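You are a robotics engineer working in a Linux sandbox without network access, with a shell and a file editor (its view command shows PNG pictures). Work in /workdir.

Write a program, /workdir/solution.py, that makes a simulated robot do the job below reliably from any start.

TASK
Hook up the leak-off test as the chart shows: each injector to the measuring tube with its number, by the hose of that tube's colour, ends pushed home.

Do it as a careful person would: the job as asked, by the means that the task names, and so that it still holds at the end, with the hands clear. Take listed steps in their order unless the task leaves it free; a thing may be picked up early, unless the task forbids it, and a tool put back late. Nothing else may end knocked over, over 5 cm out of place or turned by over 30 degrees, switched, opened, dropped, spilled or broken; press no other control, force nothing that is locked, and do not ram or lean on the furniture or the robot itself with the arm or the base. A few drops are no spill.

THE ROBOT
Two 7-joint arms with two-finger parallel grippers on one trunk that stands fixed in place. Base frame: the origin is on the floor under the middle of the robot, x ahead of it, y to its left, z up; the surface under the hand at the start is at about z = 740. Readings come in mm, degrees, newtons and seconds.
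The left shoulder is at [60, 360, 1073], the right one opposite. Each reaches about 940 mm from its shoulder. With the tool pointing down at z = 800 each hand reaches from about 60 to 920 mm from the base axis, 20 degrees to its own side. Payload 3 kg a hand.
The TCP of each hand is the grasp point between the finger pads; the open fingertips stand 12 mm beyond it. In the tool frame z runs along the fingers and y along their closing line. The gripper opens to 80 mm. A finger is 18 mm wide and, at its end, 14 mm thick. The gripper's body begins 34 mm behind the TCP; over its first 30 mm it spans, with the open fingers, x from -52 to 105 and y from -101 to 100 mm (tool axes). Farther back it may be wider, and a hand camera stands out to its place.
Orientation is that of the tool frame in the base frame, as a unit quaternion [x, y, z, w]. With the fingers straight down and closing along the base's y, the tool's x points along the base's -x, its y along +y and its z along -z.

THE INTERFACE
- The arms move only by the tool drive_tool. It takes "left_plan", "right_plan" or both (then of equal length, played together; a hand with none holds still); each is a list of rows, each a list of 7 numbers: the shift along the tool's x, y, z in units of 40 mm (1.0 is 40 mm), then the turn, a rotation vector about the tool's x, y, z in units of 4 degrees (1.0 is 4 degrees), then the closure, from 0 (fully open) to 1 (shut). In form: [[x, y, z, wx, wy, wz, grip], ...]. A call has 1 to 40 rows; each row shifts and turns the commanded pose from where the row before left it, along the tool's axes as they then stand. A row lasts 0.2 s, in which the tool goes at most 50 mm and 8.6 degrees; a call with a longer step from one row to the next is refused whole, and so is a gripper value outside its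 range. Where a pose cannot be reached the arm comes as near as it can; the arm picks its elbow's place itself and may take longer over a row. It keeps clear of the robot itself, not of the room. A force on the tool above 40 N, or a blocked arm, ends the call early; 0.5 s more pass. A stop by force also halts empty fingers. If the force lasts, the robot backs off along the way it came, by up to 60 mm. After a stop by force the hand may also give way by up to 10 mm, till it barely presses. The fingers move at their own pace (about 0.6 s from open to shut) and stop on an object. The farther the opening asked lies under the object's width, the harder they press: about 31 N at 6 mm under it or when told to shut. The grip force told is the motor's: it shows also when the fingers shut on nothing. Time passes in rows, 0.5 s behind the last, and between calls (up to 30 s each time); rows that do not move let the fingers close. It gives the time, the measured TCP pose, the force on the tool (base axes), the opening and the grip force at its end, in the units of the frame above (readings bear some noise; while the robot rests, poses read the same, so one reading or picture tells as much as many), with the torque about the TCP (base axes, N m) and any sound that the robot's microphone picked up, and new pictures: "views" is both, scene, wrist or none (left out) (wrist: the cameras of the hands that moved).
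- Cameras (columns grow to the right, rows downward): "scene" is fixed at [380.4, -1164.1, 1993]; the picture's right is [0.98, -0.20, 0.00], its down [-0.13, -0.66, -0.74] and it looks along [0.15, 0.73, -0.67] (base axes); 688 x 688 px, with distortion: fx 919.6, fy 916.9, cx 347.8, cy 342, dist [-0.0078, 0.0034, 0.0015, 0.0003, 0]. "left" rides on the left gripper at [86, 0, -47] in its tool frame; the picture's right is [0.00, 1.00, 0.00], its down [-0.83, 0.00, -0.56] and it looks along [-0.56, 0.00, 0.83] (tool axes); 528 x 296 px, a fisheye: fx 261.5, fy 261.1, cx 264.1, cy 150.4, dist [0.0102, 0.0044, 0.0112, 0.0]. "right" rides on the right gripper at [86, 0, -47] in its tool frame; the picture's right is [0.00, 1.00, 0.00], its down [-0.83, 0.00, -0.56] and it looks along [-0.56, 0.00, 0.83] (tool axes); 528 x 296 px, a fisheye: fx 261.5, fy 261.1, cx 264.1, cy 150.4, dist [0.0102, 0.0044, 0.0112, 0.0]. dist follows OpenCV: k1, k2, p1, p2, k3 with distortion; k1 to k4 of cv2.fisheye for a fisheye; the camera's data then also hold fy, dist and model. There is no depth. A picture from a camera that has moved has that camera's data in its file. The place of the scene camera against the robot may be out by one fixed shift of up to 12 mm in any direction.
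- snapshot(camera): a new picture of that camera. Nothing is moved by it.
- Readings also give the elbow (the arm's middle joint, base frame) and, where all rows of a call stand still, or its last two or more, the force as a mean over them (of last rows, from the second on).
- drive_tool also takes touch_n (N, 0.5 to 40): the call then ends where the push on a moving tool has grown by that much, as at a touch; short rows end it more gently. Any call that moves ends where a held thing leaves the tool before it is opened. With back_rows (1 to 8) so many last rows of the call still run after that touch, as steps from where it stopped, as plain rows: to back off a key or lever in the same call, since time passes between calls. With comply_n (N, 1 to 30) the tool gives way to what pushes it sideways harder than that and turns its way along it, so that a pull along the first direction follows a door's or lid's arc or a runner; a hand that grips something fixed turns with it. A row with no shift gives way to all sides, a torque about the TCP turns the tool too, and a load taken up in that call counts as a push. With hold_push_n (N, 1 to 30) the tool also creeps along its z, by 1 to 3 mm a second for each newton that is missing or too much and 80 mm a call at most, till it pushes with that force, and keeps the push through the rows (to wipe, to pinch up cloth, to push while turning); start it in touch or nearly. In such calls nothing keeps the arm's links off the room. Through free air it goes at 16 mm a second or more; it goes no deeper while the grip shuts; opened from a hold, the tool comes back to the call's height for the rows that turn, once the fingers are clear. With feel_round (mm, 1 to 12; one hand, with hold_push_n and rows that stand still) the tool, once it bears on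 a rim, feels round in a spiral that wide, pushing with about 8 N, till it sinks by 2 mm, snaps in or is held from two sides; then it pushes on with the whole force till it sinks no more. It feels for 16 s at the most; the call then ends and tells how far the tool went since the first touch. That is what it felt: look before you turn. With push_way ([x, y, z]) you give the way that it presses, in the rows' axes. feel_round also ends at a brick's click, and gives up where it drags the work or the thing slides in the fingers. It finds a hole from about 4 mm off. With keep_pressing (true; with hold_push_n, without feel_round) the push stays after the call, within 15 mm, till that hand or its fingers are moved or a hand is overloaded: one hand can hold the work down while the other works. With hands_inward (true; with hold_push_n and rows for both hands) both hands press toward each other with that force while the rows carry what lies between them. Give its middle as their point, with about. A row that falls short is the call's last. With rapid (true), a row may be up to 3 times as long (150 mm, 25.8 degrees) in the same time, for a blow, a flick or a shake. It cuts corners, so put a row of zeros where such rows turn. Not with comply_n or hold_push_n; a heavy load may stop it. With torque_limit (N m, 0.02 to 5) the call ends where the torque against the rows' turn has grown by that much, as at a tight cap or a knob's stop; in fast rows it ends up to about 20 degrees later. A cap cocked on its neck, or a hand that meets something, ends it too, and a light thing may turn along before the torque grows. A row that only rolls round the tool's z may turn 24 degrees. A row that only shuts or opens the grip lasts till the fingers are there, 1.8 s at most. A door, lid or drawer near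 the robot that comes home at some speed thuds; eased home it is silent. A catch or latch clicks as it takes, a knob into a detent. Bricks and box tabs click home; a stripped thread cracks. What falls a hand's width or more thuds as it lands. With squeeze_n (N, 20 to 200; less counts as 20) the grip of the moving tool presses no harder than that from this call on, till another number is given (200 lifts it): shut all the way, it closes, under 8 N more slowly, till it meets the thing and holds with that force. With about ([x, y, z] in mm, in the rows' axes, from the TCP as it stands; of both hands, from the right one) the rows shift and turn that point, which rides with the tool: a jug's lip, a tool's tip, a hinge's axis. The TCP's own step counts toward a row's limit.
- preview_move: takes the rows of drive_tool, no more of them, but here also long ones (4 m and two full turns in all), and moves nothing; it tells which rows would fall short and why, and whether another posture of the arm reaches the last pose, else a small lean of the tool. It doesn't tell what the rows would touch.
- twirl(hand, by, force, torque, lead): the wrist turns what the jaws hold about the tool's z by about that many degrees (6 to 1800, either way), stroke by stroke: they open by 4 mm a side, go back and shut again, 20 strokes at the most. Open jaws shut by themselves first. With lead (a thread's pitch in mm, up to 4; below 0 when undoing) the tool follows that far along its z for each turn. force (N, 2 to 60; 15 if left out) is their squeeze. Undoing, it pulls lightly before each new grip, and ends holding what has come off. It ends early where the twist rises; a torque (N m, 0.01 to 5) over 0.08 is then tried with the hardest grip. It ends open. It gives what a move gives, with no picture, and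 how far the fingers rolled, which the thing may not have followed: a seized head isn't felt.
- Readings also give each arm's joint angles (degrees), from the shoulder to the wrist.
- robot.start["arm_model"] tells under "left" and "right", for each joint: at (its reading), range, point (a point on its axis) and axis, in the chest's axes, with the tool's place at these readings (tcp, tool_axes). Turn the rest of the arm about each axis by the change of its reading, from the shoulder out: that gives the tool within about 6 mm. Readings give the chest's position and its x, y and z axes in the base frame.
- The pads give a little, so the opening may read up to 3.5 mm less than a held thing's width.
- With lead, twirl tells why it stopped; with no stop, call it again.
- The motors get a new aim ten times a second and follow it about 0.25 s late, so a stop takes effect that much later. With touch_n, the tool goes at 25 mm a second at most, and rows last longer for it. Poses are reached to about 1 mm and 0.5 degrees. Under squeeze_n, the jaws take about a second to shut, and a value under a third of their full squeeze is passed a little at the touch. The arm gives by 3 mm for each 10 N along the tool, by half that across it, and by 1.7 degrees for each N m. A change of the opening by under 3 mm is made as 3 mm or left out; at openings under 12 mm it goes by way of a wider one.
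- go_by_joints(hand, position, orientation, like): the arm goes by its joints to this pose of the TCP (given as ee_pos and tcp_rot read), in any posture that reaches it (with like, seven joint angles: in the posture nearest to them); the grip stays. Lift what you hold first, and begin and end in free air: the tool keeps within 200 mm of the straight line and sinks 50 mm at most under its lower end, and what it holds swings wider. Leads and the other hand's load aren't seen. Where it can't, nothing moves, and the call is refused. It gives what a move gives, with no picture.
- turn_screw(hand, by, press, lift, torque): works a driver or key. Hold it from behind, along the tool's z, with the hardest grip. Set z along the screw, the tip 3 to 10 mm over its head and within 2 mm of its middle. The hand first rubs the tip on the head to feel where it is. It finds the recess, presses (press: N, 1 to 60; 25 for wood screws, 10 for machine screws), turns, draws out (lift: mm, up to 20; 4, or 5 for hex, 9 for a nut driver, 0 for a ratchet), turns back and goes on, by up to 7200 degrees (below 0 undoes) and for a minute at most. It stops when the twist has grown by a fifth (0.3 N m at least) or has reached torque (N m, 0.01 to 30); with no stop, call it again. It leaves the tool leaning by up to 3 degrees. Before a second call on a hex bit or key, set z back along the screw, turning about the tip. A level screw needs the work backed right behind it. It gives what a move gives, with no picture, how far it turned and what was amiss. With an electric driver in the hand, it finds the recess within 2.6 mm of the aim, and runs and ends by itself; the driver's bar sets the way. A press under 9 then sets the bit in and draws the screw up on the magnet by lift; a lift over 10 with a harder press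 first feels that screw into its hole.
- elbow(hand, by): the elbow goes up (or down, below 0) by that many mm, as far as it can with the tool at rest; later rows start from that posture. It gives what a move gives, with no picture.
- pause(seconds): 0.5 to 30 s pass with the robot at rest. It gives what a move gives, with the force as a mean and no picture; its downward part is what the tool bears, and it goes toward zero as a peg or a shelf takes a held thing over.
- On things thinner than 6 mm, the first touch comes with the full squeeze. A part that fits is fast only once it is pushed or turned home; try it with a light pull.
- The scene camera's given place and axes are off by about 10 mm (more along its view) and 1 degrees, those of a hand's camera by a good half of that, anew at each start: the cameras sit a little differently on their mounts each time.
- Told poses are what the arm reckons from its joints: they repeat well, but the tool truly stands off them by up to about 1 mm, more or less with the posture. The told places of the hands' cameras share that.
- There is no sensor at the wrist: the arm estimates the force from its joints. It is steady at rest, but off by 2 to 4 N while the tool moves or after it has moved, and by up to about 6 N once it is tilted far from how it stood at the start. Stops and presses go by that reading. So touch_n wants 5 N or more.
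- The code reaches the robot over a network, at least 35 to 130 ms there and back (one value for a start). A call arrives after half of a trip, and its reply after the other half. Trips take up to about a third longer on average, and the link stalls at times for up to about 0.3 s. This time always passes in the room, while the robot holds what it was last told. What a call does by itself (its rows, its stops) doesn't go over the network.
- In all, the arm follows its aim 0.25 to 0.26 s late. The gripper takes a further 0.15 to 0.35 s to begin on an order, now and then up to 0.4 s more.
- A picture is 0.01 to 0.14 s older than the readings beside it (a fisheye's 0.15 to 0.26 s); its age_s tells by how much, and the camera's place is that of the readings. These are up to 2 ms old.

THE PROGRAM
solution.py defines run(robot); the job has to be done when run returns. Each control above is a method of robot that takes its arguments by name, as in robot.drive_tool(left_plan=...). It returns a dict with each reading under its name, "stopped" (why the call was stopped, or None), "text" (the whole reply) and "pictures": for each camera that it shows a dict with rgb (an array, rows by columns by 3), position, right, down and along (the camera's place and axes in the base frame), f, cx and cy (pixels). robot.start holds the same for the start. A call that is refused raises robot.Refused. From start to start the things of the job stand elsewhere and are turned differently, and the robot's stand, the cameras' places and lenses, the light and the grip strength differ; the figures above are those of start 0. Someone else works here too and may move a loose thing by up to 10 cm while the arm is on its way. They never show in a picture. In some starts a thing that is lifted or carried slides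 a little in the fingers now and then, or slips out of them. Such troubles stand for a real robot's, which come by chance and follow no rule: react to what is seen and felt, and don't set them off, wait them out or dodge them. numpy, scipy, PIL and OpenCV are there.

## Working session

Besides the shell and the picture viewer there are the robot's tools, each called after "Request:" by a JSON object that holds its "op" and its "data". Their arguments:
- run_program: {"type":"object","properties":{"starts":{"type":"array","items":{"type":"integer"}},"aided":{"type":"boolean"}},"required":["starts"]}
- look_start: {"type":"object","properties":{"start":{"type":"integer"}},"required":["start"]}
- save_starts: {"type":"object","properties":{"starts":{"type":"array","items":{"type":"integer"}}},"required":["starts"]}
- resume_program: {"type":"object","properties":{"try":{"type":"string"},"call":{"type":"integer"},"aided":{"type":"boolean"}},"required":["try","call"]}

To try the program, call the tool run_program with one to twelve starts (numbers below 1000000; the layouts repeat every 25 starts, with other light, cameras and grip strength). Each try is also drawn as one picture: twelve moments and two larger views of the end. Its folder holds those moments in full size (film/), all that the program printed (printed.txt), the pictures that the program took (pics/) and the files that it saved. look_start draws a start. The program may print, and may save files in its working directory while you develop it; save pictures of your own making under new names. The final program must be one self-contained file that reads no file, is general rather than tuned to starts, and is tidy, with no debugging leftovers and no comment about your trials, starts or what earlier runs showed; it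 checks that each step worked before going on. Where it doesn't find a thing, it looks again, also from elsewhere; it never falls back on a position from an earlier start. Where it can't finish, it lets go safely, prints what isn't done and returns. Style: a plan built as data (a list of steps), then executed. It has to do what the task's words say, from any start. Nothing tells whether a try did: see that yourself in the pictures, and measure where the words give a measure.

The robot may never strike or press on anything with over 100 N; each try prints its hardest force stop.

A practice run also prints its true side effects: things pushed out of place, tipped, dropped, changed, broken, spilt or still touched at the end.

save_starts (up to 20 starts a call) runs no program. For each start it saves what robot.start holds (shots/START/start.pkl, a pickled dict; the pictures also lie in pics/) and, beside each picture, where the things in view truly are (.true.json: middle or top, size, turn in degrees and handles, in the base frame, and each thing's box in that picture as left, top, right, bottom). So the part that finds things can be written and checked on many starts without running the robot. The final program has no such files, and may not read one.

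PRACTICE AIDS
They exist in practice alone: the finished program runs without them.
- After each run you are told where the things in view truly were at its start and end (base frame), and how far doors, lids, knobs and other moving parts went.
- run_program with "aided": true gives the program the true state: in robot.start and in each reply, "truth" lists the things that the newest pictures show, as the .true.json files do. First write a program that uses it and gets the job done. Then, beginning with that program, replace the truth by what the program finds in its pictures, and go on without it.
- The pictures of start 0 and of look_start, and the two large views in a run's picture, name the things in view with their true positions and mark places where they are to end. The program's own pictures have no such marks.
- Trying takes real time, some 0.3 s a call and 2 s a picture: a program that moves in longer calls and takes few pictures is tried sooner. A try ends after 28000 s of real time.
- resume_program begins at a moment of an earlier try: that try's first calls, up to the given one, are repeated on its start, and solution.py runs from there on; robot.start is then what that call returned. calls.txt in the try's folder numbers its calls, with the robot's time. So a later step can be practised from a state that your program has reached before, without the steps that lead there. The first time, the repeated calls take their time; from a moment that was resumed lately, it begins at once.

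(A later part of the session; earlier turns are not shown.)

```bash
cd /workdir && cat src/2_see.py
```

```text
# ---------------------------------------------------------------- pictures

def ramp(values, low, high):
    return np.clip((values - low) / (high - low), 0.0, 1.0)


class View:
    """A picture of a hand camera, with its fisheye model and its colour maps."""

    def __init__(self, picture, hand, mount, fingers=()):
        self.hand = hand
        self.rgb = np.asarray(picture['rgb'])
        self.focal = np.array([picture['f'], picture['fy']])
        self.middle = np.array([picture['cx'], picture['cy']])
        self.dist = np.asarray(picture['dist'], float)
        self.told_eye = np.asarray(picture['position'], float)
        self.told_axes = np.stack([picture['right'], picture['down'], picture['along']], axis=1)
        self.remount(mount)
        self.open = 1.0 - self.cover(fingers)
        self.paint = self.colour_maps()

    def remount(self, mount):
        """Applies a correction of the camera's place and turn on its mount."""
        self.eye = self.told_eye + self.told_axes @ mount[:3]
        self.axes = self.told_axes @ Rotation.from_rotvec(mount[3:], degrees=True).as_matrix()

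    def stretch(self, angle):
        return 1.0 + sum(k * angle ** (2 * i + 2) for i, k in enumerate(self.dist))

    def project(self, points):
        local = (points - self.eye) @ self.axes
        off = np.maximum(np.hypot(local[..., 0], local[..., 1]), 1e-9)
        angle = np.arctan2(off, local[..., 2])
        return self.middle + self.focal * local[..., :2] * (angle * self.stretch(angle) / off)[..., None]

    def rays(self, pixels):
        plane = (np.asarray(pixels, float) - self.middle) / self.focal
        off = angle = np.maximum(np.linalg.norm(plane, axis=-1, keepdims=True), 1e-9)
        for _ in range(6):
            angle = off / self.stretch(angle)
        return np.concatenate([plane * np.sin(angle) / off, np.cos(angle)], axis=-1) @ self.axes.T

    def on_level(self, pixels, z):
        rays = self.rays(pixels)
        return self.eye + rays * (z - self.eye[2]) / np.minimum(rays[..., 2:], -1e-3)

    def sample(self, image, points):
        pixels = self.project(points)
        return map_coordinates(image, [pixels[..., 1], pixels[..., 0]], order=1, cval=0.0)

    def cover(self, bodies):
        """A mask of the pixels that convex bodies, each given by its corners, take up."""
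        mask = np.zeros(self.rgb.shape[:2], np.uint8)
        for body in bodies:
            pairs = np.array(list(itertools.combinations(body, 2)))
            points = np.linspace(pairs[:, 0], pairs[:, 1], 6).reshape(-1, 3)
            points = points[(points - self.eye) @ self.axes[:, 2] > 5]
            if len(points) > 2:
                cv2.fillConvexPoly(mask, cv2.convexHull(np.round(self.project(points)).astype(np.int32)), 1)
        return mask.astype(np.float32)

    def colour_maps(self):
        smooth = cv2.GaussianBlur(self.rgb.astype(np.float32), (0, 0), 0.7) + 4.0
        red, blue = np.log(smooth[..., 0] / smooth[..., 1]), np.log(smooth[..., 2] / smooth[..., 1])
        lit = ramp(smooth.max(axis=2), 22, 36)
        yellow = -blue - 1.25 * red
        maps = {
            'red': ramp(red + 0.35 * blue, 0.34, 0.72) * ramp(blue, -0.85, -0.6),
            'blue': ramp(blue - 0.5 * red, 0.12, 0.48) * ramp(-red, -0.25, -0.05),
            'yellow': ramp(yellow, 0.26, 0.7) * ramp(red, -0.15, -0.03),
            'green': ramp(-red, -0.02, 0.4) * ramp(-blue, 0.1, 0.25),
            'wood': ramp(red, 0.1, 0.17) * ramp(-blue, 0.16, 0.24) * ramp(-abs(yellow - 0.05), -0.36, -0.24),
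            'metal': ramp(-np.hypot(red, blue), -0.32, -0.16),
        }
        maps = {name: image * lit for name, image in maps.items()}
        maps['hose'] = np.max([maps[colour] for colour in COLOURS], axis=0)
        return maps


# ---------------------------------------------------------------- finding the ports

def dark_dots(rgb):
    """The middles of small dark spots on a plain pale ground."""
    grey = cv2.GaussianBlur(cv2.cvtColor(rgb, cv2.COLOR_RGB2GRAY).astype(np.float32), (0, 0), 0.6)
    square = np.ones((3, 3), np.uint8)
    dots = []
    for size in (7, 13, 21):
        disc = cv2.getStructuringElement(cv2.MORPH_ELLIPSE, (size, size))
        ground = cv2.morphologyEx(grey, cv2.MORPH_CLOSE, disc)
        depth = (ground - grey) / (ground + 5) * (ground > 40)
        peaks = (depth >= cv2.dilate(depth, disc)) & (depth > 0.3)
        for row, column in np.argwhere(peaks[size:-size, size:-size]) + size:
            if any(abs(column - u) + abs(row - v) < 5 for u, v in dots):
                continue
            window = np.s_[row - size:row + size + 1, column - size:column + size + 1]
            patch, low = grey[window], grey[row, column]
            labels = cv2.connectedComponents((patch < (ground[row, column] + low) / 2).astype(np.uint8))[1]
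            spot = (labels == labels[size, size]).astype(np.uint8)
            if spot.sum() > spot[1:-1, 1:-1].sum():
                continue
            spot = cv2.dilate(spot, square)
            rim = cv2.dilate(spot, square) > spot
            level, tint = np.median(patch[rim]), np.median(rgb[window][rim], axis=0)
            if patch[rim].std() > 0.16 * level or np.ptp(tint) > 0.42 * tint.max() or low > 0.68 * level:
                continue
            weight = ramp(-patch, -0.9 * level, -0.8 * low - 0.2 * level) * spot
            rows, columns = np.mgrid[window]
            dots.append((np.average(columns, weights=weight), np.average(rows, weights=weight)))
    return np.array(dots).reshape(-1, 2)


def rows_seen(view, dots, kind):
    """Every run of four dots that is spaced like this kind of port."""
    points = view.on_level(dots, BENCH + HEIGHT[kind])
    points = points[(np.linalg.norm(points - view.eye, axis=1) < 420) & (points[:, 0] > 550)]
    for first, last in itertools.permutations(points, 2):
        step = (last - first) / 3
        if abs(np.linalg.norm(step) / SPACING[kind] - 1) < 0.12 and abs(step[0]) < 0.4 * step[1]:
            if sum(np.linalg.norm(points - first - i * step, axis=1).min() for i in (1, 2)) < 5:
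                yield Row(kind, (first + last) / 2, bearing(step) - 90)


def agreed_row(sightings, kind):
    """The row of ports that at least two pictures agree on, or None."""
    found = [(view, row) for view, dots in sightings for row in rows_seen(view, dots, kind)]
    groups = [[(view, row) for view, row in found if gap(row.centre, seed.centre) < 16] for _, seed in found]
    group = max(groups, key=lambda group: len({view for view, _ in group}), default=[])
    if len({view for view, _ in group}) < 2:
        return None
    return Row(kind, np.mean([row.centre for _, row in group], axis=0), np.mean([row.yaw for _, row in group]))


def adjust(sightings, rows):
    """Fits the rows and both camera mounts to all the dots.

    Returns the rows, the mounts and how many dots each camera contributed.
    """
    def unpack(x):
        fitted = [Row(row.kind, x[12 + 4 * i:15 + 4 * i], x[15 + 4 * i]) for i, row in enumerate(rows)]
        mounts = {'left': x[:6], 'right': x[6:12]}
        for view, _ in sightings:
            view.remount(mounts[view.hand])
        return fitted, mounts, np.vstack([row.mouths for row in fitted])

    def misfit(x, matches):
        fitted, _, mouths = unpack(x)
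        errors = [(view.project(mouths[which]) - dots).ravel() for view, which, dots in matches]
        heights = [row.centre[2] - BENCH - HEIGHT[row.kind] for row in fitted]
        return np.concatenate(errors + [x[:12] * np.tile([0.06] * 3 + [0.6] * 3, 2), heights])

    x = np.concatenate([np.zeros(12)] + [[*row.centre, row.yaw] for row in rows])
    for gate, scale in ((20, 4.0), (8, 1.0), (2.5, 0.5)):
        mouths, matches = unpack(x)[2], []
        for view, dots in sightings:
            if len(dots):
                distances = np.linalg.norm(view.project(mouths)[:, None] - dots, axis=2)
                which = np.nonzero(distances.min(axis=1) < gate)[0]
                matches.append((view, which, dots[distances.argmin(axis=1)[which]]))
        x = least_squares(misfit, x, args=(matches,), loss='cauchy', f_scale=scale).x
    counts = {hand: sum(len(which) for view, which, _ in matches if view.hand == hand) for hand in ('left', 'right')}
    return (*unpack(x)[:2], counts)


def tube_colours(views, rack):
    """The colour of each tube, read from its label on top of the rack."""
    patch = np.array([(x, y, 12) for x in range(5, 24, 3) for y in range(-12, 13, 3)]) @ frame(rack.yaw).T
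    votes = np.array([[sum(view.sample(view.paint[colour], mouth + patch).mean() for view in views)
                       for colour in COLOURS] for mouth in rack.mouths])
    return [COLOURS[i] for i in linear_sum_assignment(-votes)[1]]


# ---------------------------------------------------------------- finding the hose ends

FLANK = np.array([(along, side, 0.0) for side in (-1, 1) for along in np.linspace(-0.75, 0.75, 6)])
ARC = np.array([(1.0, np.cos(angle), np.sin(angle)) for angle in np.radians([25, 40, 53, 127, 140, 155])])


def outline(eye, end, margins):
    """Points on the outline of the sleeve as seen from eye, grown by each margin: flanks, then faces."""
    axis = end.axis
    side = unit(np.cross(axis, eye - end.centre))
    ahead = (eye - end.centre) @ axis
    shape = np.vstack([FLANK] + [ARC * (way, 1, -1 if ahead * way > HALF else 1) for way in (-1, 1)])
    sizes = np.add.outer(margins, [HALF, RADIUS, RADIUS])
    return end.centre + (sizes[:, None] * shape) @ np.stack([axis, side, np.cross(side, axis)])


def edge_offsets(view, end, width):
    """How far the coloured patch reaches beyond each point of the outline."""
    points = outline(view.eye, end, np.linspace(-width, width, 5))
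    offsets = (view.sample(view.paint[end.colour], points).mean(axis=0) - 0.5) * 2 * width
    return offsets * view.sample(view.open, points).min(axis=0)


def likeness(view, end):
    """How well the picture shows a sleeve there, from 0 to 1."""
    margin = max(1.6, 1.6 * gap(view.eye, end.centre) / view.focal[0])
    points = outline(view.eye, end, np.array([-4.5, -margin, margin]))
    core, inner, outer = view.sample(view.paint[end.colour], points)
    seen = view.sample(view.open, points).min(axis=0)
    if seen.mean() < 0.5:
        return 0.0
    contrast = np.clip(np.minimum(core, inner) - outer, 0, 1) * seen
    parts = [part.sum() / max(weight.sum(), 2) for part, weight in zip(np.split(contrast, 4), np.split(seen, 4))]
    return float(np.mean(parts) * 0.7 + np.sort(parts)[1] * 0.3)


def fit_end(views, end, lying=True):
    """Fits the sleeve's outline to the pictures; a lying end stays flat on the bench."""
    def shaped(x):
        if lying:
            return End(end.colour, np.array([x[0], x[1], LYING]), x[2])
        return End(end.colour, np.array([x[0], x[1], x[3]]), x[2], x[4])

    def misfit(x, width):
        errors = [edge_offsets(view, shaped(x), width) * min(1.0, 150 / gap(view.eye, end.centre)) for view in views]
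        return np.concatenate(errors + [(x - start) * [0.01, 0.01, 0.002, 0.02, 0.01][:len(x)]])

    x = start = np.array([*end.centre[:2], end.yaw, end.centre[2], end.rise])[:3 if lying else 5]
    for width in (3.5, 1.5):
        x = least_squares(misfit, x, args=(width,), loss='soft_l1', f_scale=0.4, xtol=1e-5, ftol=1e-4, max_nfev=20,
                          x_scale=[1, 1, 4, 1, 4][:len(x)], jac=slopes(misfit)).x
    fitted = shaped(x)
    fitted.score = float(np.mean([likeness(view, fitted) for view in views]))
    return fitted


def slopes(function, step=0.2):
    """A Jacobian by differences wide enough to span the grain of a picture."""
    def jacobian(x, *args):
        base = function(x, *args)
        return np.stack([(function(x + change, *args) - base) / step for change in np.eye(len(x)) * step], axis=1)
    return jacobian


def oriented(views, end):
    """The same end, turned round if need be so that it points from its brass tail to its metal tip."""
    def tail_likeness(view, way):
        axis = end.axis * way
        side = unit(np.cross(axis, view.eye - end.centre))
        stub = end.centre + np.outer(np.linspace(15, 21, 5), axis)
        fan = end.centre + np.linspace(26, 38, 5)[:, None, None] * (axis + np.outer(np.linspace(-0.2, 0.2, 9), side))
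        return (view.sample(view.paint['yellow'], stub).mean() - view.sample(view.paint['metal'], stub).mean()
                + view.sample(view.paint[end.colour], fan - 2 * Z).max(axis=1).min())

    if sum(tail_likeness(view, 1) - tail_likeness(view, -1) for view in views) > 0:
        return End(end.colour, end.centre, wrap(end.yaw + 180), -end.rise, end.score)
    return end


def find_ends(view, colour, rows):
    """The loose ends of this colour that a picture shows, the clearest first."""
    rack = next(row for row in rows if row.kind == 'tube')
    labels = view.cover([rack.place(corners((-3, -88, -135), (30, 88, 14)))])
    mask = cv2.resize(view.paint[colour] * (1 - labels) * view.open, None, fx=2, fy=2) > 0.5
    thickness = cv2.GaussianBlur(cv2.distanceTransform(mask.astype(np.uint8), cv2.DIST_L2, 5), (0, 0), 1.5) / 2
    peaks = np.argwhere((thickness >= cv2.dilate(thickness, np.ones((9, 9)))) & (thickness > 2.0))
    radii, pixels = thickness[tuple(peaks.T)], peaks[:, ::-1] / 2 - 0.25
    spots = view.on_level(pixels, LYING)
    sizes = radii * np.linalg.norm(spots - view.eye, axis=1) / view.focal[0] / RADIUS
    ends, tried = [], []
    for i in np.argsort(abs(np.log(sizes))):
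        raised = view.eye + (spots[i] - view.eye) / max(sizes[i], 1.0)
        if sizes[i] < 0.62 or raised[0] > rack.centre[0] + 70 or gap(raised, view.eye) > 620:
            continue
        if len(tried) > 14 or any(gap(spots[i], spot) < 9 for spot in tried):
            continue
        tried.append(spots[i])
        guesses = [End(colour, spots[i] + heading(yaw) * shift, yaw)
                   for yaw in range(0, 180, 20) for shift in (-6, 0, 6)]
        end = fit_end([view], max(guesses, key=lambda guess: likeness(view, guess)))
        if end.score < 0.7 and sizes[i] > 0.85:
            guesses = [End(colour, raised, yaw, rise) for yaw in range(0, 360, 30) for rise in (0, 30, 60)]
            loose = fit_end([view], max(guesses, key=lambda guess: likeness(view, guess)), lying=False)
            if loose.score > max(end.score + 0.15, 0.65) and LYING - 15 < loose.centre[2] < BENCH + 170:
                end = loose
        if end.score > 0.45:
            ends.append(oriented([view], end))
    ends.sort(key=lambda end: -end.score)
    return [end for i, end in enumerate(ends) if all(gap(end.centre, other.centre) > 11 for other in ends[:i])]
```

```bash
cd /workdir && cat dev/lib0.py dev/kin.py dev/t8.py; cat solution.py
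```

```text
import numpy as np, pickle
from scipy.spatial.transform import Rotation as Rot
DOWN = np.diag([-1.0, 1.0, -1.0]); X, Y, Z = np.eye(3)
LOG = open('log.txt', 'w') if __name__ != 'lib0' else None
def say(*a): print(*a, file=LOG, flush=True)
def rz(a): return Rot.from_euler('z', a, degrees=True).as_matrix()
def ry(a): return Rot.from_euler('y', a, degrees=True).as_matrix()
def rx(a): return Rot.from_euler('x', a, degrees=True).as_matrix()
def ori(yaw=0, pitch=0): return rz(yaw) @ ry(-pitch) @ DOWN
def grasp(dirn,up,kind,th):
    t=np.radians(th); z=-up*np.cos(t)+dirn*np.sin(t); x=(dirn*np.cos(t)+up*np.sin(t))*(1 if kind=='B' else -1)
    return np.stack([x,np.cross(z,x),z],1)
class Arm:
    def __init__(s, robot, hand):
        s.robot, s.hand, s.grip = robot, hand, 0.0
        s.take(robot.start); s.sync()
    def sync(s): s.cp, s.cR = s.p, s.R
    def take(s, r):
        s.r = r
        s.p = np.array(r[s.hand + '_ee_pos'], float)
        s.R = Rot.from_quat(r[s.hand + '_tcp_rot']).as_matrix()
        return r
    def rows(s, wps, step=40, turn=7, tail=0):
        rows = []; p, R = s.cp, s.cR
        for q, Q in wps:
            q = np.array(q, float)
            rv = Rot.from_matrix(R.T @ Q).as_rotvec()
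            n = max(1, int(np.ceil(max(np.linalg.norm(q - p) / step, np.degrees(np.linalg.norm(rv)) / turn))))
            for i in range(n):
                Ri = R @ Rot.from_rotvec(rv * i / n).as_matrix()
                rows.append([*(Ri.T @ (q - p) / n / 40), *(np.degrees(rv) / n / 4), s.grip])
            p, R = q, Q
        rows += [[0] * 6 + [s.grip]] * tail
        return [[float(v) for v in r] for r in rows]
    def tell(s, tag):
        r = s.r; h = s.hand
        say(h[0], tag, np.round(s.p, 1), 'err', np.round(s.p - s.cp, 1), np.round(np.degrees(Rot.from_matrix(s.cR.T @ s.R).as_rotvec()), 1), r['stopped'], 'F', r[h + '_force'], 'o', r[h + '_opening'], r[h + '_grasp_force'], 'j', np.round(r[h + '_joint angles']).astype(int), r.get('sound', ''))
        extra = [l for l in r['text'].split('\n') if not l.startswith(('time_s', 'left_', 'right_', 'chest', 'left joints', 'right joints', 'pictures', 'truth'))]
        if extra: say('     ', extra)
    def go(s, p, R=None, step=40, turn=7, tail=0, **kw):
        R = s.cR if R is None else R
        rows = s.rows([(p, R)], step, turn, tail)
        while rows:
            r = s.take(s.robot.drive_tool(**{s.hand + '_plan': rows[:40]}, **kw)); rows = rows[40:]
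        s.cp, s.cR = np.array(p, float), R
        s.tell('go')
        if r['stopped'] or np.linalg.norm(s.cp - s.p) > 4: s.sync()
        return r
    def jaws(s, opening, **kw):
        s.grip = 1 - opening / 80
        s.take(s.robot.drive_tool(**{s.hand + '_plan': [[0] * 6 + [s.grip]]}, **kw)); s.tell('jaws')
    def snap(s, *cams):
        return [s.robot.snapshot(camera=c)['pictures'][c] for c in (cams or (s.hand,))]
import numpy as np
from scipy.spatial.transform import Rotation as Rot
def spin(a,t):
    K=np.array([[0,-a[2],a[1]],[a[2],0,-a[0]],[-a[1],a[0],0]])
    return np.eye(3)+np.sin(t)*K+(1-np.cos(t))*K@K
class Chain:
    def __init__(s,start,hand):
        m=start['arm_model'][hand]; o=np.array(start['chest position'])
        s.at=np.radians(m['at']); s.lim=np.radians(m['range']); s.pt=np.array(m['point'])+o
        s.ax=np.array(m['axis']); s.ax/=np.linalg.norm(s.ax,axis=1)[:,None]
        s.p=np.array(m['tcp'])+o; s.R=Rot.from_matrix(np.array(m['tool_axes']).T).as_matrix()
    def fk(s,q):
        R=np.eye(3); t=np.zeros(3); A=np.zeros((7,3)); P=np.zeros((7,3))
        for i in range(7):
            A[i]=R@s.ax[i]; P[i]=R@s.pt[i]+t
            R=R@spin(s.ax[i],q[i]-s.at[i]); t=P[i]-R@s.pt[i]
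        return R@s.p+t,R@s.R,A,P
    def ik(s,p,R,q,it=60):
        q=np.array(q,float); mid=s.lim.mean(1); half=(s.lim[:,1]-s.lim[:,0])/2
        for k in range(it):
            x,Q,A,P=s.fk(q)
            e=np.concatenate([(p-x)/300,Rot.from_matrix(R@Q.T).as_rotvec()])
            J=np.vstack([np.cross(A,x-P).T/300,A.T])
            Ji=J.T@np.linalg.inv(J@J.T+1e-3*np.eye(6))
            m=half-abs(q-mid); g=-np.sign(q-mid)*np.exp(-np.maximum(m,0)/0.2)
            d=Ji@e+((np.eye(7)-Ji@J)@g*0.3 if k<it-8 else 0)
            q=np.clip(q+d*min(1,0.4/max(abs(d).max(),1e-9)),s.lim[:,0],s.lim[:,1])
        m=np.degrees(half-abs(q-mid))
        return q,(m.min() if np.linalg.norm(e)<3e-3 else -np.linalg.norm(e)*300),P
import sys,pickle,json,time; sys.path.insert(0,'dev')
from sheet import sheet
exec(open('src/1_base.py').read()+open('src/2_see.py').read())
ims=[]
for s in (0,3,21,22,1,9):
    log=pickle.load(open(f'runs/005_start{s}/log.pkl','rb'))
    t=time.time()
    S=[(lambda v:(v,dark_dots(v.rgb)))(View(l[3],l[0],np.zeros(6))) for l in log]
    rows=[agreed_row(S,k) for k in ('tube','injector')]
    rows,m,c=adjust(S,rows)
    print(s,[(r.centre.round(1),round(r.yaw,2)) for r in rows],{k:v.round(1).tolist() for k,v in m.items()},c,tube_colours([v for v,_ in S],rows[0])[::-1],round(time.time()-t,1))
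    T={}
    for h in ('left','right','scene'):
        for th in json.load(open(f'shots/{s}/pics/000_{h}.true.json'))['things']:
            if 'end' in th['name']: T[tuple(th['centre'])]=th['name'].split()[0]
    E=[];t=time.time()
    for i in (0,7,8,15):
        v=S[i][0]; im=v.rgb[:,:,::-1].copy()
        for col in COLOURS:
            for e in find_ends(v,col,rows):
                d=min((gap(e.centre,k),k) for k,cc in T.items() if cc==col)
                ok=(e.axis[1]>0)==(col in('red','green'))
                if d[0]>3 or not ok or e.score<0.6: print('   odd',i,col,e.centre.round(1),round(e.yaw),round(e.score,2),round(d[0],1),ok)
                else: E.append([*(e.centre-d[1])[:2],e.score])
                a,b=v.project(np.array([e.centre,e.centre+e.axis*35])).astype(int)
                cv2.arrowedLine(im,tuple(a),tuple(b),(255,0,255),1)
        if i in(0,15): ims.append(im)
    E=np.array(E); print('   n',len(E),'mean',E.mean(0).round(2),'sd',E.std(0).round(2),round(time.time()-t,1))
sheet(ims,'v/a.png',3,1)
import numpy as np, pickle
from scipy.spatial.transform import Rotation as Rot
DOWN = np.diag([-1.0, 1.0, -1.0]); X, Y, Z = np.eye(3)
LOG = open('log.txt', 'w') if __name__ != 'lib0' else None
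def say(*a): print(*a, file=LOG, flush=True)
def rz(a): return Rot.from_euler('z', a, degrees=True).as_matrix()
def ry(a): return Rot.from_euler('y', a, degrees=True).as_matrix()
def rx(a): return Rot.from_euler('x', a, degrees=True).as_matrix()
def ori(yaw=0, pitch=0): return rz(yaw) @ ry(-pitch) @ DOWN
def grasp(dirn,up,kind,th):
    t=np.radians(th); z=-up*np.cos(t)+dirn*np.sin(t); x=(dirn*np.cos(t)+up*np.sin(t))*(1 if kind=='B' else -1)
    return np.stack([x,np.cross(z,x),z],1)
class Arm:
    def __init__(s, robot, hand):
        s.robot, s.hand, s.grip = robot, hand, 0.0
        s.take(robot.start); s.sync()
    def sync(s): s.cp, s.cR = s.p, s.R
    def take(s, r):
        s.r = r
        s.p = np.array(r[s.hand + '_ee_pos'], float)
        s.R = Rot.from_quat(r[s.hand + '_tcp_rot']).as_matrix()
        return r
    def rows(s, wps, step=40, turn=7, tail=0):
        rows = []; p, R = s.cp, s.cR
        for q, Q in wps:
            q = np.array(q, float)
            rv = Rot.from_matrix(R.T @ Q).as_rotvec()
            n = max(1, int(np.ceil(max(np.linalg.norm(q - p) / step, np.degrees(np.linalg.norm(rv)) / turn))))
            for i in range(n):
                Ri = R @ Rot.from_rotvec(rv * i / n).as_matrix()
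                rows.append([*(Ri.T @ (q - p) / n / 40), *(np.degrees(rv) / n / 4), s.grip])
            p, R = q, Q
        rows += [[0] * 6 + [s.grip]] * tail
        return [[float(v) for v in r] for r in rows]
    def tell(s, tag):
        r = s.r; h = s.hand
        say(h[0], tag, np.round(s.p, 1), 'err', np.round(s.p - s.cp, 1), np.round(np.degrees(Rot.from_matrix(s.cR.T @ s.R).as_rotvec()), 1), r['stopped'], 'F', r[h + '_force'], 'o', r[h + '_opening'], r[h + '_grasp_force'], 'j', np.round(r[h + '_joint angles']).astype(int), r.get('sound', ''))
        extra = [l for l in r['text'].split('\n') if not l.startswith(('time_s', 'left_', 'right_', 'chest', 'left joints', 'right joints', 'pictures', 'truth'))]
        if extra: say('     ', extra)
    def go(s, p, R=None, step=40, turn=7, tail=0, **kw):
        R = s.cR if R is None else R
        rows = s.rows([(p, R)], step, turn, tail)
        while rows:
            r = s.take(s.robot.drive_tool(**{s.hand + '_plan': rows[:40]}, **kw)); rows = rows[40:]
        s.cp, s.cR = np.array(p, float), R
        s.tell('go')
        if r['stopped'] or np.linalg.norm(s.cp - s.p) > 4: s.sync()
        return r
    def jaws(s, opening, **kw):
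        s.grip = 1 - opening / 80
        s.take(s.robot.drive_tool(**{s.hand + '_plan': [[0] * 6 + [s.grip]]}, **kw)); s.tell('jaws')
    def snap(s, *cams):
        return [s.robot.snapshot(camera=c)['pictures'][c] for c in (cams or (s.hand,))]
def run(robot):
    L, R = Arm(robot, 'left'), Arm(robot, 'right')
    L.go([480, 420, 1050], ori())
    for rows in ([[-2, 1, 3, 0, 0, 10, 0]], [[-2, 1, 3, 0, 0, 0, 0], [-12, 5, 0, 0, 0, 0, 0], [12, -5, 0, 0, 0, 0, 0]], [[0, 0, 0, 0, 0, 35, 0]], [[0, 0, 0, 0, 0, -55, 0]]):
        r = robot.preview_move(right_plan=rows); say({k: v for k, v in r.items() if k != 'pictures'})
    d = np.array([4, 20, 0.]); d /= np.linalg.norm(d)
    Q = grasp(d, Z, 'A', 15); c = np.array([543, -26, 747.]); p = c + Z * 8 - d * 3
    R.jaws(30)
    R.go(p + Z * 50, Q, tail=1)
    R.go(p, step=15, tail=1)
    R.jaws(0); R.snap()
    held = Q.T @ (c - p)
    R.go(p + Z * 134, step=25, tail=1)
    hole = np.array([744, -67.5, 875]); Q = grasp(X, Z, 'A', 15)
    at = lambda h, o: hole - X * h - Q @ held + np.array([0, *o])
    for mode, o in (('p', (1.5, 0)), ('p', (2.5, 0)), ('p', (0, 2.5)), ('f', (0, 0)), ('f', (2.5, 0)), ('f', (0, -4)), ('f', (3, 4)), ('p', (0, -3.5))):
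        say('---', mode, o)
        R.go(at(40, o), Q, step=25, tail=1)
        if np.linalg.norm(R.p - at(40, o)) > 1.5: R.sync()
        R.go(at(26, o), Q, step=10, tail=1); R.snap()
        p0 = R.p
        if mode == 'p':
            R.go(at(4, o), step=2, tail=2, touch_n=28)
        else:
            R.take(robot.drive_tool(right_plan=[[0] * 6 + [1]] * 5, hold_push_n=28, feel_round=6, push_way=(Q.T @ X).tolist())); R.tell('feel'); R.sync()
        say('   moved', np.round(R.p - p0, 1), R.r['time_s'])
        R.go(R.p - X * 30, step=3, tail=1)
```

View /workdir/start0/pics/000_scene.png

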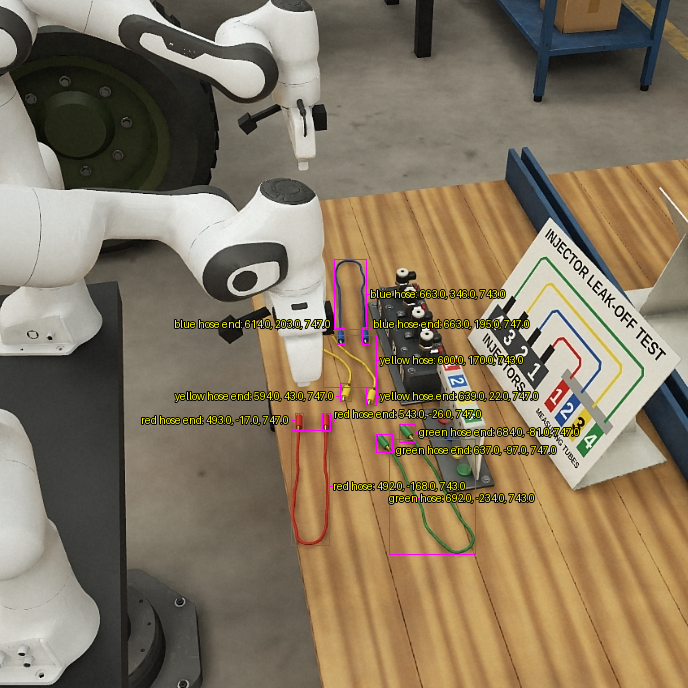

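```bash
cd /workdir && ls runs/007_start0 runs/007_start0/pics runs/007_start0/film; cat runs/007_start0/log.txt | cut -c1-260 | head -60; cat dev/sheet.py; nproc; cat shots/0/pics/000_right.true.json | head -c 1800
```

```text
runs/007_start0:
calls.txt
film
film.png
log.txt
pics
printed.txt
solution.py

runs/007_start0/film:
00_0s.png
01_12s.png
02_23s.png
03_29s.png
04_41s.png
05_52s.png
06_64s.png
07_70s.png
08_79s.png
09_84s.png
10_91s.png
11_94s.png

runs/007_start0/pics:
000_left.json
000_left.png
000_right.json
000_right.png
000_scene.json
000_scene.png
006_left.json
006_left.png
009_left.json
009_left.png
010_left.json
010_left.png
019_left.json
019_left.png
022_left.json
022_left.png
023_left.json
023_left.png
031_left.json
031_left.png
035_left.json
035_left.png
036_left.json
036_left.png
044_left.json
044_left.png
048_left.json
048_left.png
049_left.json
049_left.png
057_left.json
057_left.png
060_left.json
060_left.png
061_left.json
061_left.png
070_left.json
070_left.png
072_left.json
072_left.png
074_left.json
074_left.png
075_scene.json
075_scene.png
077_left.json
077_left.png
078_scene.json
078_scene.png
080_left.json
080_left.png
081_scene.json
081_scene.png
083_left.json
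083_left.png
084_scene.json
084_scene.png
086_left.json
086_left.png
096_left.json
096_left.png
097_scene.json
097_scene.png
099_left.json
099_left.png
101_left.json
101_left.png
102_scene.json
102_scene.png
104_left.json
104_left.png
105_scene.json
105_scene.png
r go [ 479.5 -380.7 1049.9] err [-0.5 -0.7 -0.1] [-0.1 -0.1 -0.1] None F [-1.6, -1.1, 0.6] o 80.2 0.0 j [  2 -21  -5 144  -2  57  -1] 
l jaws [ 565.1  338.7 1111.7] err [0. 0. 0.] [0. 0. 0.] None F [-0.7, -0.4, 2.3] o 52.1 0.1 j [  0  -9   3 123   0  66   2] 
l go [656.6 196.3 793.3] err [-0.5  0.1 -0.1] [ 0.2  0.2 -0. ] None F [-2.4, -2.9, 1.5] o 52.1 0.1 j [ 14  35   0 123 -12   2  15] 
l go [657.1 196.  762.8] err [-0.  -0.2 -0.6] [ 0.2  0.1 -0.2] None F [-2.3, -1.4, 2.2] o 52.1 0.0 j [ 15  39  -2 122 -12  -1  15] 
l jaws [657.1 196.  762.9] err [-0.  -0.2 -0.5] [ 0.2  0.1 -0.2] None F [-2.3, -1.4, 2.3] o 25.1 30.7 j [ 15  39  -2 122 -12  -1  15] 
l go [657.2 196.1 783. ] err [ 0.1 -0.1 -0.4] [ 0.2  0.1 -0.2] None F [-2.2, -3.6, 0.8] o 25.1 31.1 j [ 15  36  -1 123 -12   1  15] 
[[614.0, 203.0, 747.0], [663.0, 195.0, 767.0]]
l go [657.1 196.2 762.9] err [-0.   0.  -0.5] [ 0.2  0.1 -0.2] None F [-1.4, -2.6, 2.4] o 25.1 31.4 j [ 15  39  -2 122 -12  -1  15] 
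l jaws [657.1 196.2 762.8] err [-0.   0.  -0.6] [ 0.2  0.1 -0.2] None F [-1.3, -2.9, 2.0] o 52.1 0.1 j [ 15  40  -2 122 -12  -1  15] 
l go [657.1 196.3 793.7] err [-0.   0.1  0.3] [ 0.2  0.1 -0.2] None F [0.0, -3.4, 0.9] o 52.1 0.0 j [ 14  35   0 123 -12   2  14] 
l jaws [657.1 196.3 793.5] err [-0.   0.1  0.1] [ 0.2  0.1 -0.2] None F [0.0, -3.4, 1.0] o 52.1 0.1 j [ 14  35   0 123 -12   2  14] 
l go [657.1 196.2 792.4] err [-0.4  0.1 -0.1] [ 0.2  0.1 -0.2] None F [-1.3, -3.8, 0.2] o 52.1 0.0 j [ 14  35  -1 123 -12   2  14] 
l go [657.4 196.2 761.8] err [-0.1  0.1 -0.7] [ 0.2  0.1 -0.2] None F [-3.0, -2.0, 0.9] o 52.1 0.0 j [ 15  40  -2 121 -12  -1  15] 
l jaws [657.5 196.4 762.3] err [ 0.   0.3 -0.2] [ 0.2  0.1 -0.2] None F [-1.5, -2.2, 3.2] o 24.7 31.0 j [ 15  40  -2 121 -12  -1  15] 
l go [657.4 196.6 782.1] err [-0.1  0.5 -0.4] [ 0.2  0.1 -0.2] None F [-1.2, -3.0, 1.9] o 24.7 31.0 j [ 15  37  -1 123 -12   1  15] 
[[614.0, 203.0, 747.0], [664.0, 195.0, 767.0]]
l go [658.3 196.3 762.6] err [0.8 0.2 0.1] [ 0.2  0.1 -0.2] None F [0.3, -1.8, 3.6] o 25.1 30.7 j [ 15  40  -2 121 -12  -1  15] 
l jaws [658.3 196.4 762.6] err [0.8 0.3 0.1] [ 0.2  0.1 -0.2] None F [0.3, -1.6, 3.7] o 52.1 0.0 j [ 15  40  -2 121 -12  -1  15] 
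l go [657.4 196.2 792.4] err [-0.1  0.1 -0.1] [ 0.2  0.1 -0.2] None F [-0.9, -2.9, 1.3] o 52.1 0.1 j [ 14  35  -1 123 -12   2  14] 
l jaws [657.2 196.2 792.2] err [-0.3  0.1 -0.3] [ 0.2  0.1 -0.2] None F [-0.5, -2.9, 1.8] o 52.1 0.0 j [ 14  35  -1 123 -12   2  14] 
l go [658.3 196.1 791.1] err [ 0.5  0.1 -0.5] [ 0.2  0.1 -0.2] None F [-0.6, -3.6, 1.7] o 52.1 0.1 j [ 14  35  -1 123 -12   2  14] 
l go [658.8 195.9 761.5] err [ 1.  -0.1 -0.1] [ 0.2  0.1 -0.2] None F [-1.9, -2.2, 2.1] o 52.1 0.1 j [ 15  40  -2 121 -12  -1  15] 
l jaws [657.7 196.  762.1] err [-0.1 -0.   0.5] [ 0.2 -0.  -0.2] None F [-0.7, -2.3, 3.4] o 25.1 31.0 j [ 16  40  -2 121 -12  -1  15] 
l go [657.9 196.2 781.2] err [ 0.1  0.2 -0.4] [ 0.1  0.1 -0.1] None F [-0.7, -2.2, 0.5] o 25.1 31.4 j [ 15  37  -1 122 -12   1  14] 
[[614.0, 203.0, 747.0], [664.0, 195.0, 766.0]]
l go [657.9 195.6 762. ] err [ 0.1 -0.4  0.4] [ 0.2 -0.  -0.2] None F [-2.5, -3.7, 4.5] o 25.1 31.1 j [ 16  40  -2 121 -11  -1  15] 
l jaws [658.2 195.7 761.1] err [ 0.4 -0.3 -0.5] [ 0.2 -0.  -0.2] None F [-1.5, -2.6, 3.2] o 52.1 0.1 j [ 16  40  -2 121 -11  -1  15] 
l go [658.5 195.7 791.7] err [ 0.7 -0.3  0.1] [ 0.2 -0.  -0.2] None F [-2.1, -1.6, 2.4] o 52.1 0.0 j [ 15  35  -1 123 -11   2  14] 
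l jaws [658.4 195.8 791.3] err [ 0.6 -0.2 -0.3] [ 0.2 -0.  -0.2] None F [-1.6, -1.9, 2.8] o 52.1 0.0 j [ 15  35  -1 123 -11   2  14] 
l go [658.2 195.9 790.5] err [ 0.1 -0.1 -0.1] [ 0.2 -0.  -0.2] None F [-1.7, -2.3, 3.7] o 52.1 0.1 j [ 15  36  -1 123 -11   2  14] 
l go [658.1 195.9 760.5] err [-0.  -0.1 -0.1] [ 0.2 -0.  -0.2] None F [-1.6, -2.9, 3.7] o 52.1 0.1 j [ 16  40  -2 121 -11  -1  14] 
l jaws [658.2 195.8 761.5] err [ 0.1 -0.2  0.9] [ 0.2 -0.2 -0. ] None F [-1.7, -2.2, 3.7] o 24.7 30.4 j [ 16  40  -2 121 -11  -1  14] 
l go [658.3 196.  780.5] err [ 0.2  0.  -0.1] [ 0.2 -0.2 -0.2] None F [-0.6, -1.3, 0.4] o 24.7 31.5 j [ 15  37  -1 122 -11   0  14] 
[[614.0, 203.0, 747.0], [667.0, 194.0, 766.0]]
l go [658.1 195.8 761.3] err [-0.  -0.2  0.7] [ 0.2 -0.2 -0. ] None F [-2.3, -4.6, 3.6] o 25.1 31.2 j [ 16  40  -2 121 -11  -1  14] 
l jaws [658.3 195.9 760.1] err [ 0.2 -0.1 -0.5] [ 0.2 -0.2 -0. ] None F [-0.8, -1.5, 1.4] o 52.1 0.0 j [ 16  40  -2 121 -11  -1  14] 
l go [658.4 195.9 790.5] err [ 0.3 -0.1 -0.1] [ 0.2 -0.2 -0. ] None F [-3.5, -2.0, 2.2] o 52.1 0.0 j [ 15  36  -1 123 -11   1  14] 
l jaws [658.2 196.  790.2] err [ 0.1  0.  -0.4] [ 0.2 -0.2 -0. ] None F [-3.6, -2.0, 2.3] o 52.1 0.1 j [ 15  36  -1 123 -11   1  14] 
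l go [659.3 195.8 789. ] err [ 0.8 -0.1 -0.7] [ 0.2 -0.2 -0. ] None F [-3.0, -0.6, 2.5] o 52.1 0.1 j [ 15  36  -1 123 -11   1  14] 
l go [659.1 196.  759.8] err [0.6 0.1 0.1] [ 0.2 -0.2 -0. ] None F [-1.3, -1.8, 3.6] o 51.7 0.0 j [ 16  40  -2 121 -11  -1  14] 
l jaws [659.  196.  760.8] err [0.5 0.1 1.1] [ 0.1 -0.3 -0. ] None F [-1.5, -3.6, 5.8] o 25.1 30.9 j [ 16  40  -2 121 -11  -1  14] 
l go [659.1 196.1 779.6] err [ 0.6  0.2 -0.1] [ 0.2 -0.2 -0. ] None F [-1.7, -2.5, 3.0] o 25.1 30.9 j [ 15  37  -1 122 -11   0  14] 
[[614.0, 203.0, 747.0], [669.0, 194.0, 766.0]]
l go [659.  195.9 760.8] err [ 0.5 -0.   1.1] [ 0.2 -0.3 -0. ] None F [-1.4, -3.4, 3.7] o 25.1 31.0 j [ 16  40  -2 121 -11  -1  14] 
l jaws [659.3 196.  759.6] err [ 0.8  0.1 -0.1] [ 0.1  0.1 -0. ] None F [-2.9, -2.5, 2.4] o 52.1 0.1 j [ 16  40  -2 121 -11  -1  14] 
l go [659.  195.7 789.6] err [ 0.5 -0.2 -0.1] [ 0.1 -0.  -0. ] None F [-2.5, -2.4, 1.4] o 52.1 0.1 j [ 15  36  -1 123 -11   2  14] 
l go [600.6 149.7 900.1] err [ 0.6 -0.3  0.1] [ 0.1 -0.3  0.1] None F [-1.3, -0.9, 0.4] o 52.1 0.0 j [ 18  19   4 121  -2  40  22] 
l jaws [600.8 149.6 900.4] err [ 0.8 -0.4  0.4] [ 0.1 -0.2  0. ] None F [-0.8, -1.7, -1.5] o 27.7 0.1 j [ 18  19   4 121  -2  40  22] 
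l go [595.4  45.7 806.5] err [ 0.2 -0.1  0.2] [-0.1  0.  -0. ] None F [-1.4, 0.3, -0.5] o 27.7 0.0 j [ 12  38  13 108  42  43  56] 
l go [595.3  45.8 756.5] err [0.1 0.  0.2] [ 0.1 -0.   0.1] None F [-0.7, 1.6, -1.3] o 27.7 0.0 j [ 12  45  13 106  43  40  53] 
l jaws [595.4  45.8 756.5] err [0.2 0.  0.2] [ 0.1 -0.   0.1] None F [-0.6, 1.2, -2.0] o 12.5 31.0 j [ 12  45  13 106  43  40  53] 
l go [596.   46.1 956.3] err [0.8 0.3 0. ] [ 0.1 -0.   0.1] None F [-2.5, 0.9, -3.4] o 12.5 30.6 j [ 12  22  12 110  38  56  66] 
l go [620.5 200.1 980.3] err [0.5 0.1 0.3] [-0.2  0.3  0.1] None F [-1.2, -0.9, 0.3] o 12.5 30.9 j [  9  12   7 117  -2  51  17] 
l go [743.7 183.6 938. ] err [1.  0.8 0. ] [ 0.1  0.1 -0. ] None F [-2.3, -4.7, 4.9] o 12.5 31.0 j [-33  45  50 120  -1 -19 -41] 
l go [743.6 183.3 897.6] err [ 0.9  0.5 -0.4] [ 0.1  0.2 -0. ] None F [-3.1, -4.2, 2.9] o 12.5 31.0 j [-31  51  48 118  -3 -22 -42] 
l go [743.6 183.5 892.5] err [0.9 0.7 0.5] [ 0.1  0.2 -0. ] None F [-3.4, -3.8, 2.5] o 12.5 31.7 j [-31  51  47 118  -4 -22 -43] 
l go [743.6 182.9 890.3] err [0.9 0.1 1.3] [ 0.1  0.1 -0. ] None F [-2.4, -2.3, 4.0] o 12.5 31.2 j [-31  52  47 118  -4 -23 -43] 
l go [743.5 183.  889.8] err [0.8 0.2 3.8] [ 0.1 -0.1  0. ] None F [-3.2, -3.7, 8.5] o 12.5 30.7 j [-31  52  47 118  -4 -23 -43] 
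l go [742.8 183.1 887.5] err [0.1 0.3 4.5] [ 0.1 -0.1  0. ] None F [-7.1, -3.5, 12.5] o 12.5 30.9 j [-31  52  47 118  -4 -23 -43] 
l go [742.6 183.  883.2] err [-0.1  0.2  3.2] [-0.1 -0.3  0.2] None F [-7.2, -5.2, 17.9] o 12.5 31.5 j [-31  53  47 118  -4 -24 -43] 
import sys, cv2, numpy as np, glob, os
def sheet(files, out, cols=3, scale=1.0):
    ims=[]
    for f in files:
        im=cv2.imread(f) if isinstance(f,str) else f
        im=cv2.resize(im,None,fx=scale,fy=scale,interpolation=cv2.INTER_CUBIC if scale>1 else cv2.INTER_AREA)
        if isinstance(f,str): cv2.putText(im,os.path.basename(f)[:-4],(3,14),0,0.5,(255,0,255),1)
        ims.append(im)
    h=max(i.shape[0] for i in ims); w=max(i.shape[1] for i in ims)
    ims=[cv2.copyMakeBorder(i,0,h-i.shape[0],0,w-i.shape[1],cv2.BORDER_CONSTANT) for i in ims]
    while len(ims)%cols: ims.append(np.zeros_like(ims[0]))
    cv2.imwrite(out,np.vstack([np.hstack(ims[i:i+cols]) for i in range(0,len(ims),cols)]))
if __name__=='__main__':
    sheet(sys.argv[4:],sys.argv[1],int(sys.argv[2]),float(sys.argv[3]))
2
{"time_s": 0.0, "things": [{"name": "red hose", "centre": [492.0, -168.0, 743.0], "corners": [[490.0, -37.0, 747.0], [454.0, -276.0, 742.0], [488.0, -281.0, 742.0], [539.0, -46.0, 747.0]], "top_z": 747.0, "box": [207, 38, 368, 96]}, {"name": "red hose end", "centre": [493.0, -17.0, 747.0], "size": [14.0, 14.0, 46.0], "yaw": 10.0, "tilt": 90, "foot_top_z": [740.0, 754.0], "box": [363, 63, 388, 76]}, {"name": "red hose end", "centre": [543.0, -26.0, 747.0], "size": [14.0, 14.0, 46.0], "yaw": 162.0, "tilt": 90, "foot_top_z": [740.0, 754.0], "box": [354, 92, 379, 102]}, {"name": "blue hose", "centre": [663.0, 346.0, 743.0], "corners": [[660.0, 455.0, 742.0], [617.0, 224.0, 747.0], [667.0, 215.0, 747.0], [699.0, 448.0, 742.0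]], "top_z": 747.0, "box": [451, 135, 513, 165]}, {"name": "blue hose end", "centre": [614.0, 203.0, 747.0], "size": [14.0, 14.0, 46.0], "yaw": 8.0, "tilt": 90, "foot_top_z": [740.0, 754.0], "box": [448, 129, 462, 138]}, {"name": "blue hose end", "centre": [663.0, 195.0, 747.0], "size": [14.0, 14.0, 46.0], "yaw": 107.0, "tilt": 90, "foot_top_z": [740.0, 754.0], "box": [437, 149, 452, 157]}, {"name": "yellow hose", "centre": [600.0, 170.0, 743.0], "corners": [[582.0, 280.0, 742.0], [549.0, 272.0, 742.0], [602.0, 62.0, 747.0], [648.0, 41.0, 747.0]], "top_z": 747.0, "box": [387, 95, 488, 152]}, {"name": "yellow hose end", "centre": [594.0, 43.0, 747.0], "size": [14.0, 14.0, 46.0], "yaw": 18.0, "tilt": 90, "foot_top_z": [740.0, 754.0], "box": [386, 118, 405, 130]}, {"name": "yellow hose end", "centre": [639.0, 22.0, 747.0], "size": [14.0, 14.0, 46.0], "yaw": 151.0, "tilt": 90, "foot_top_z": [740.0, 754.0], "box": [371, 138, 390, 149]}, {"name": "green hose", "centre": [692.0, -234.0, 743.0], "corners": [[691.0, -101.0, 747.0], [643.0, -117.0, 747.0], [694.0, 
```

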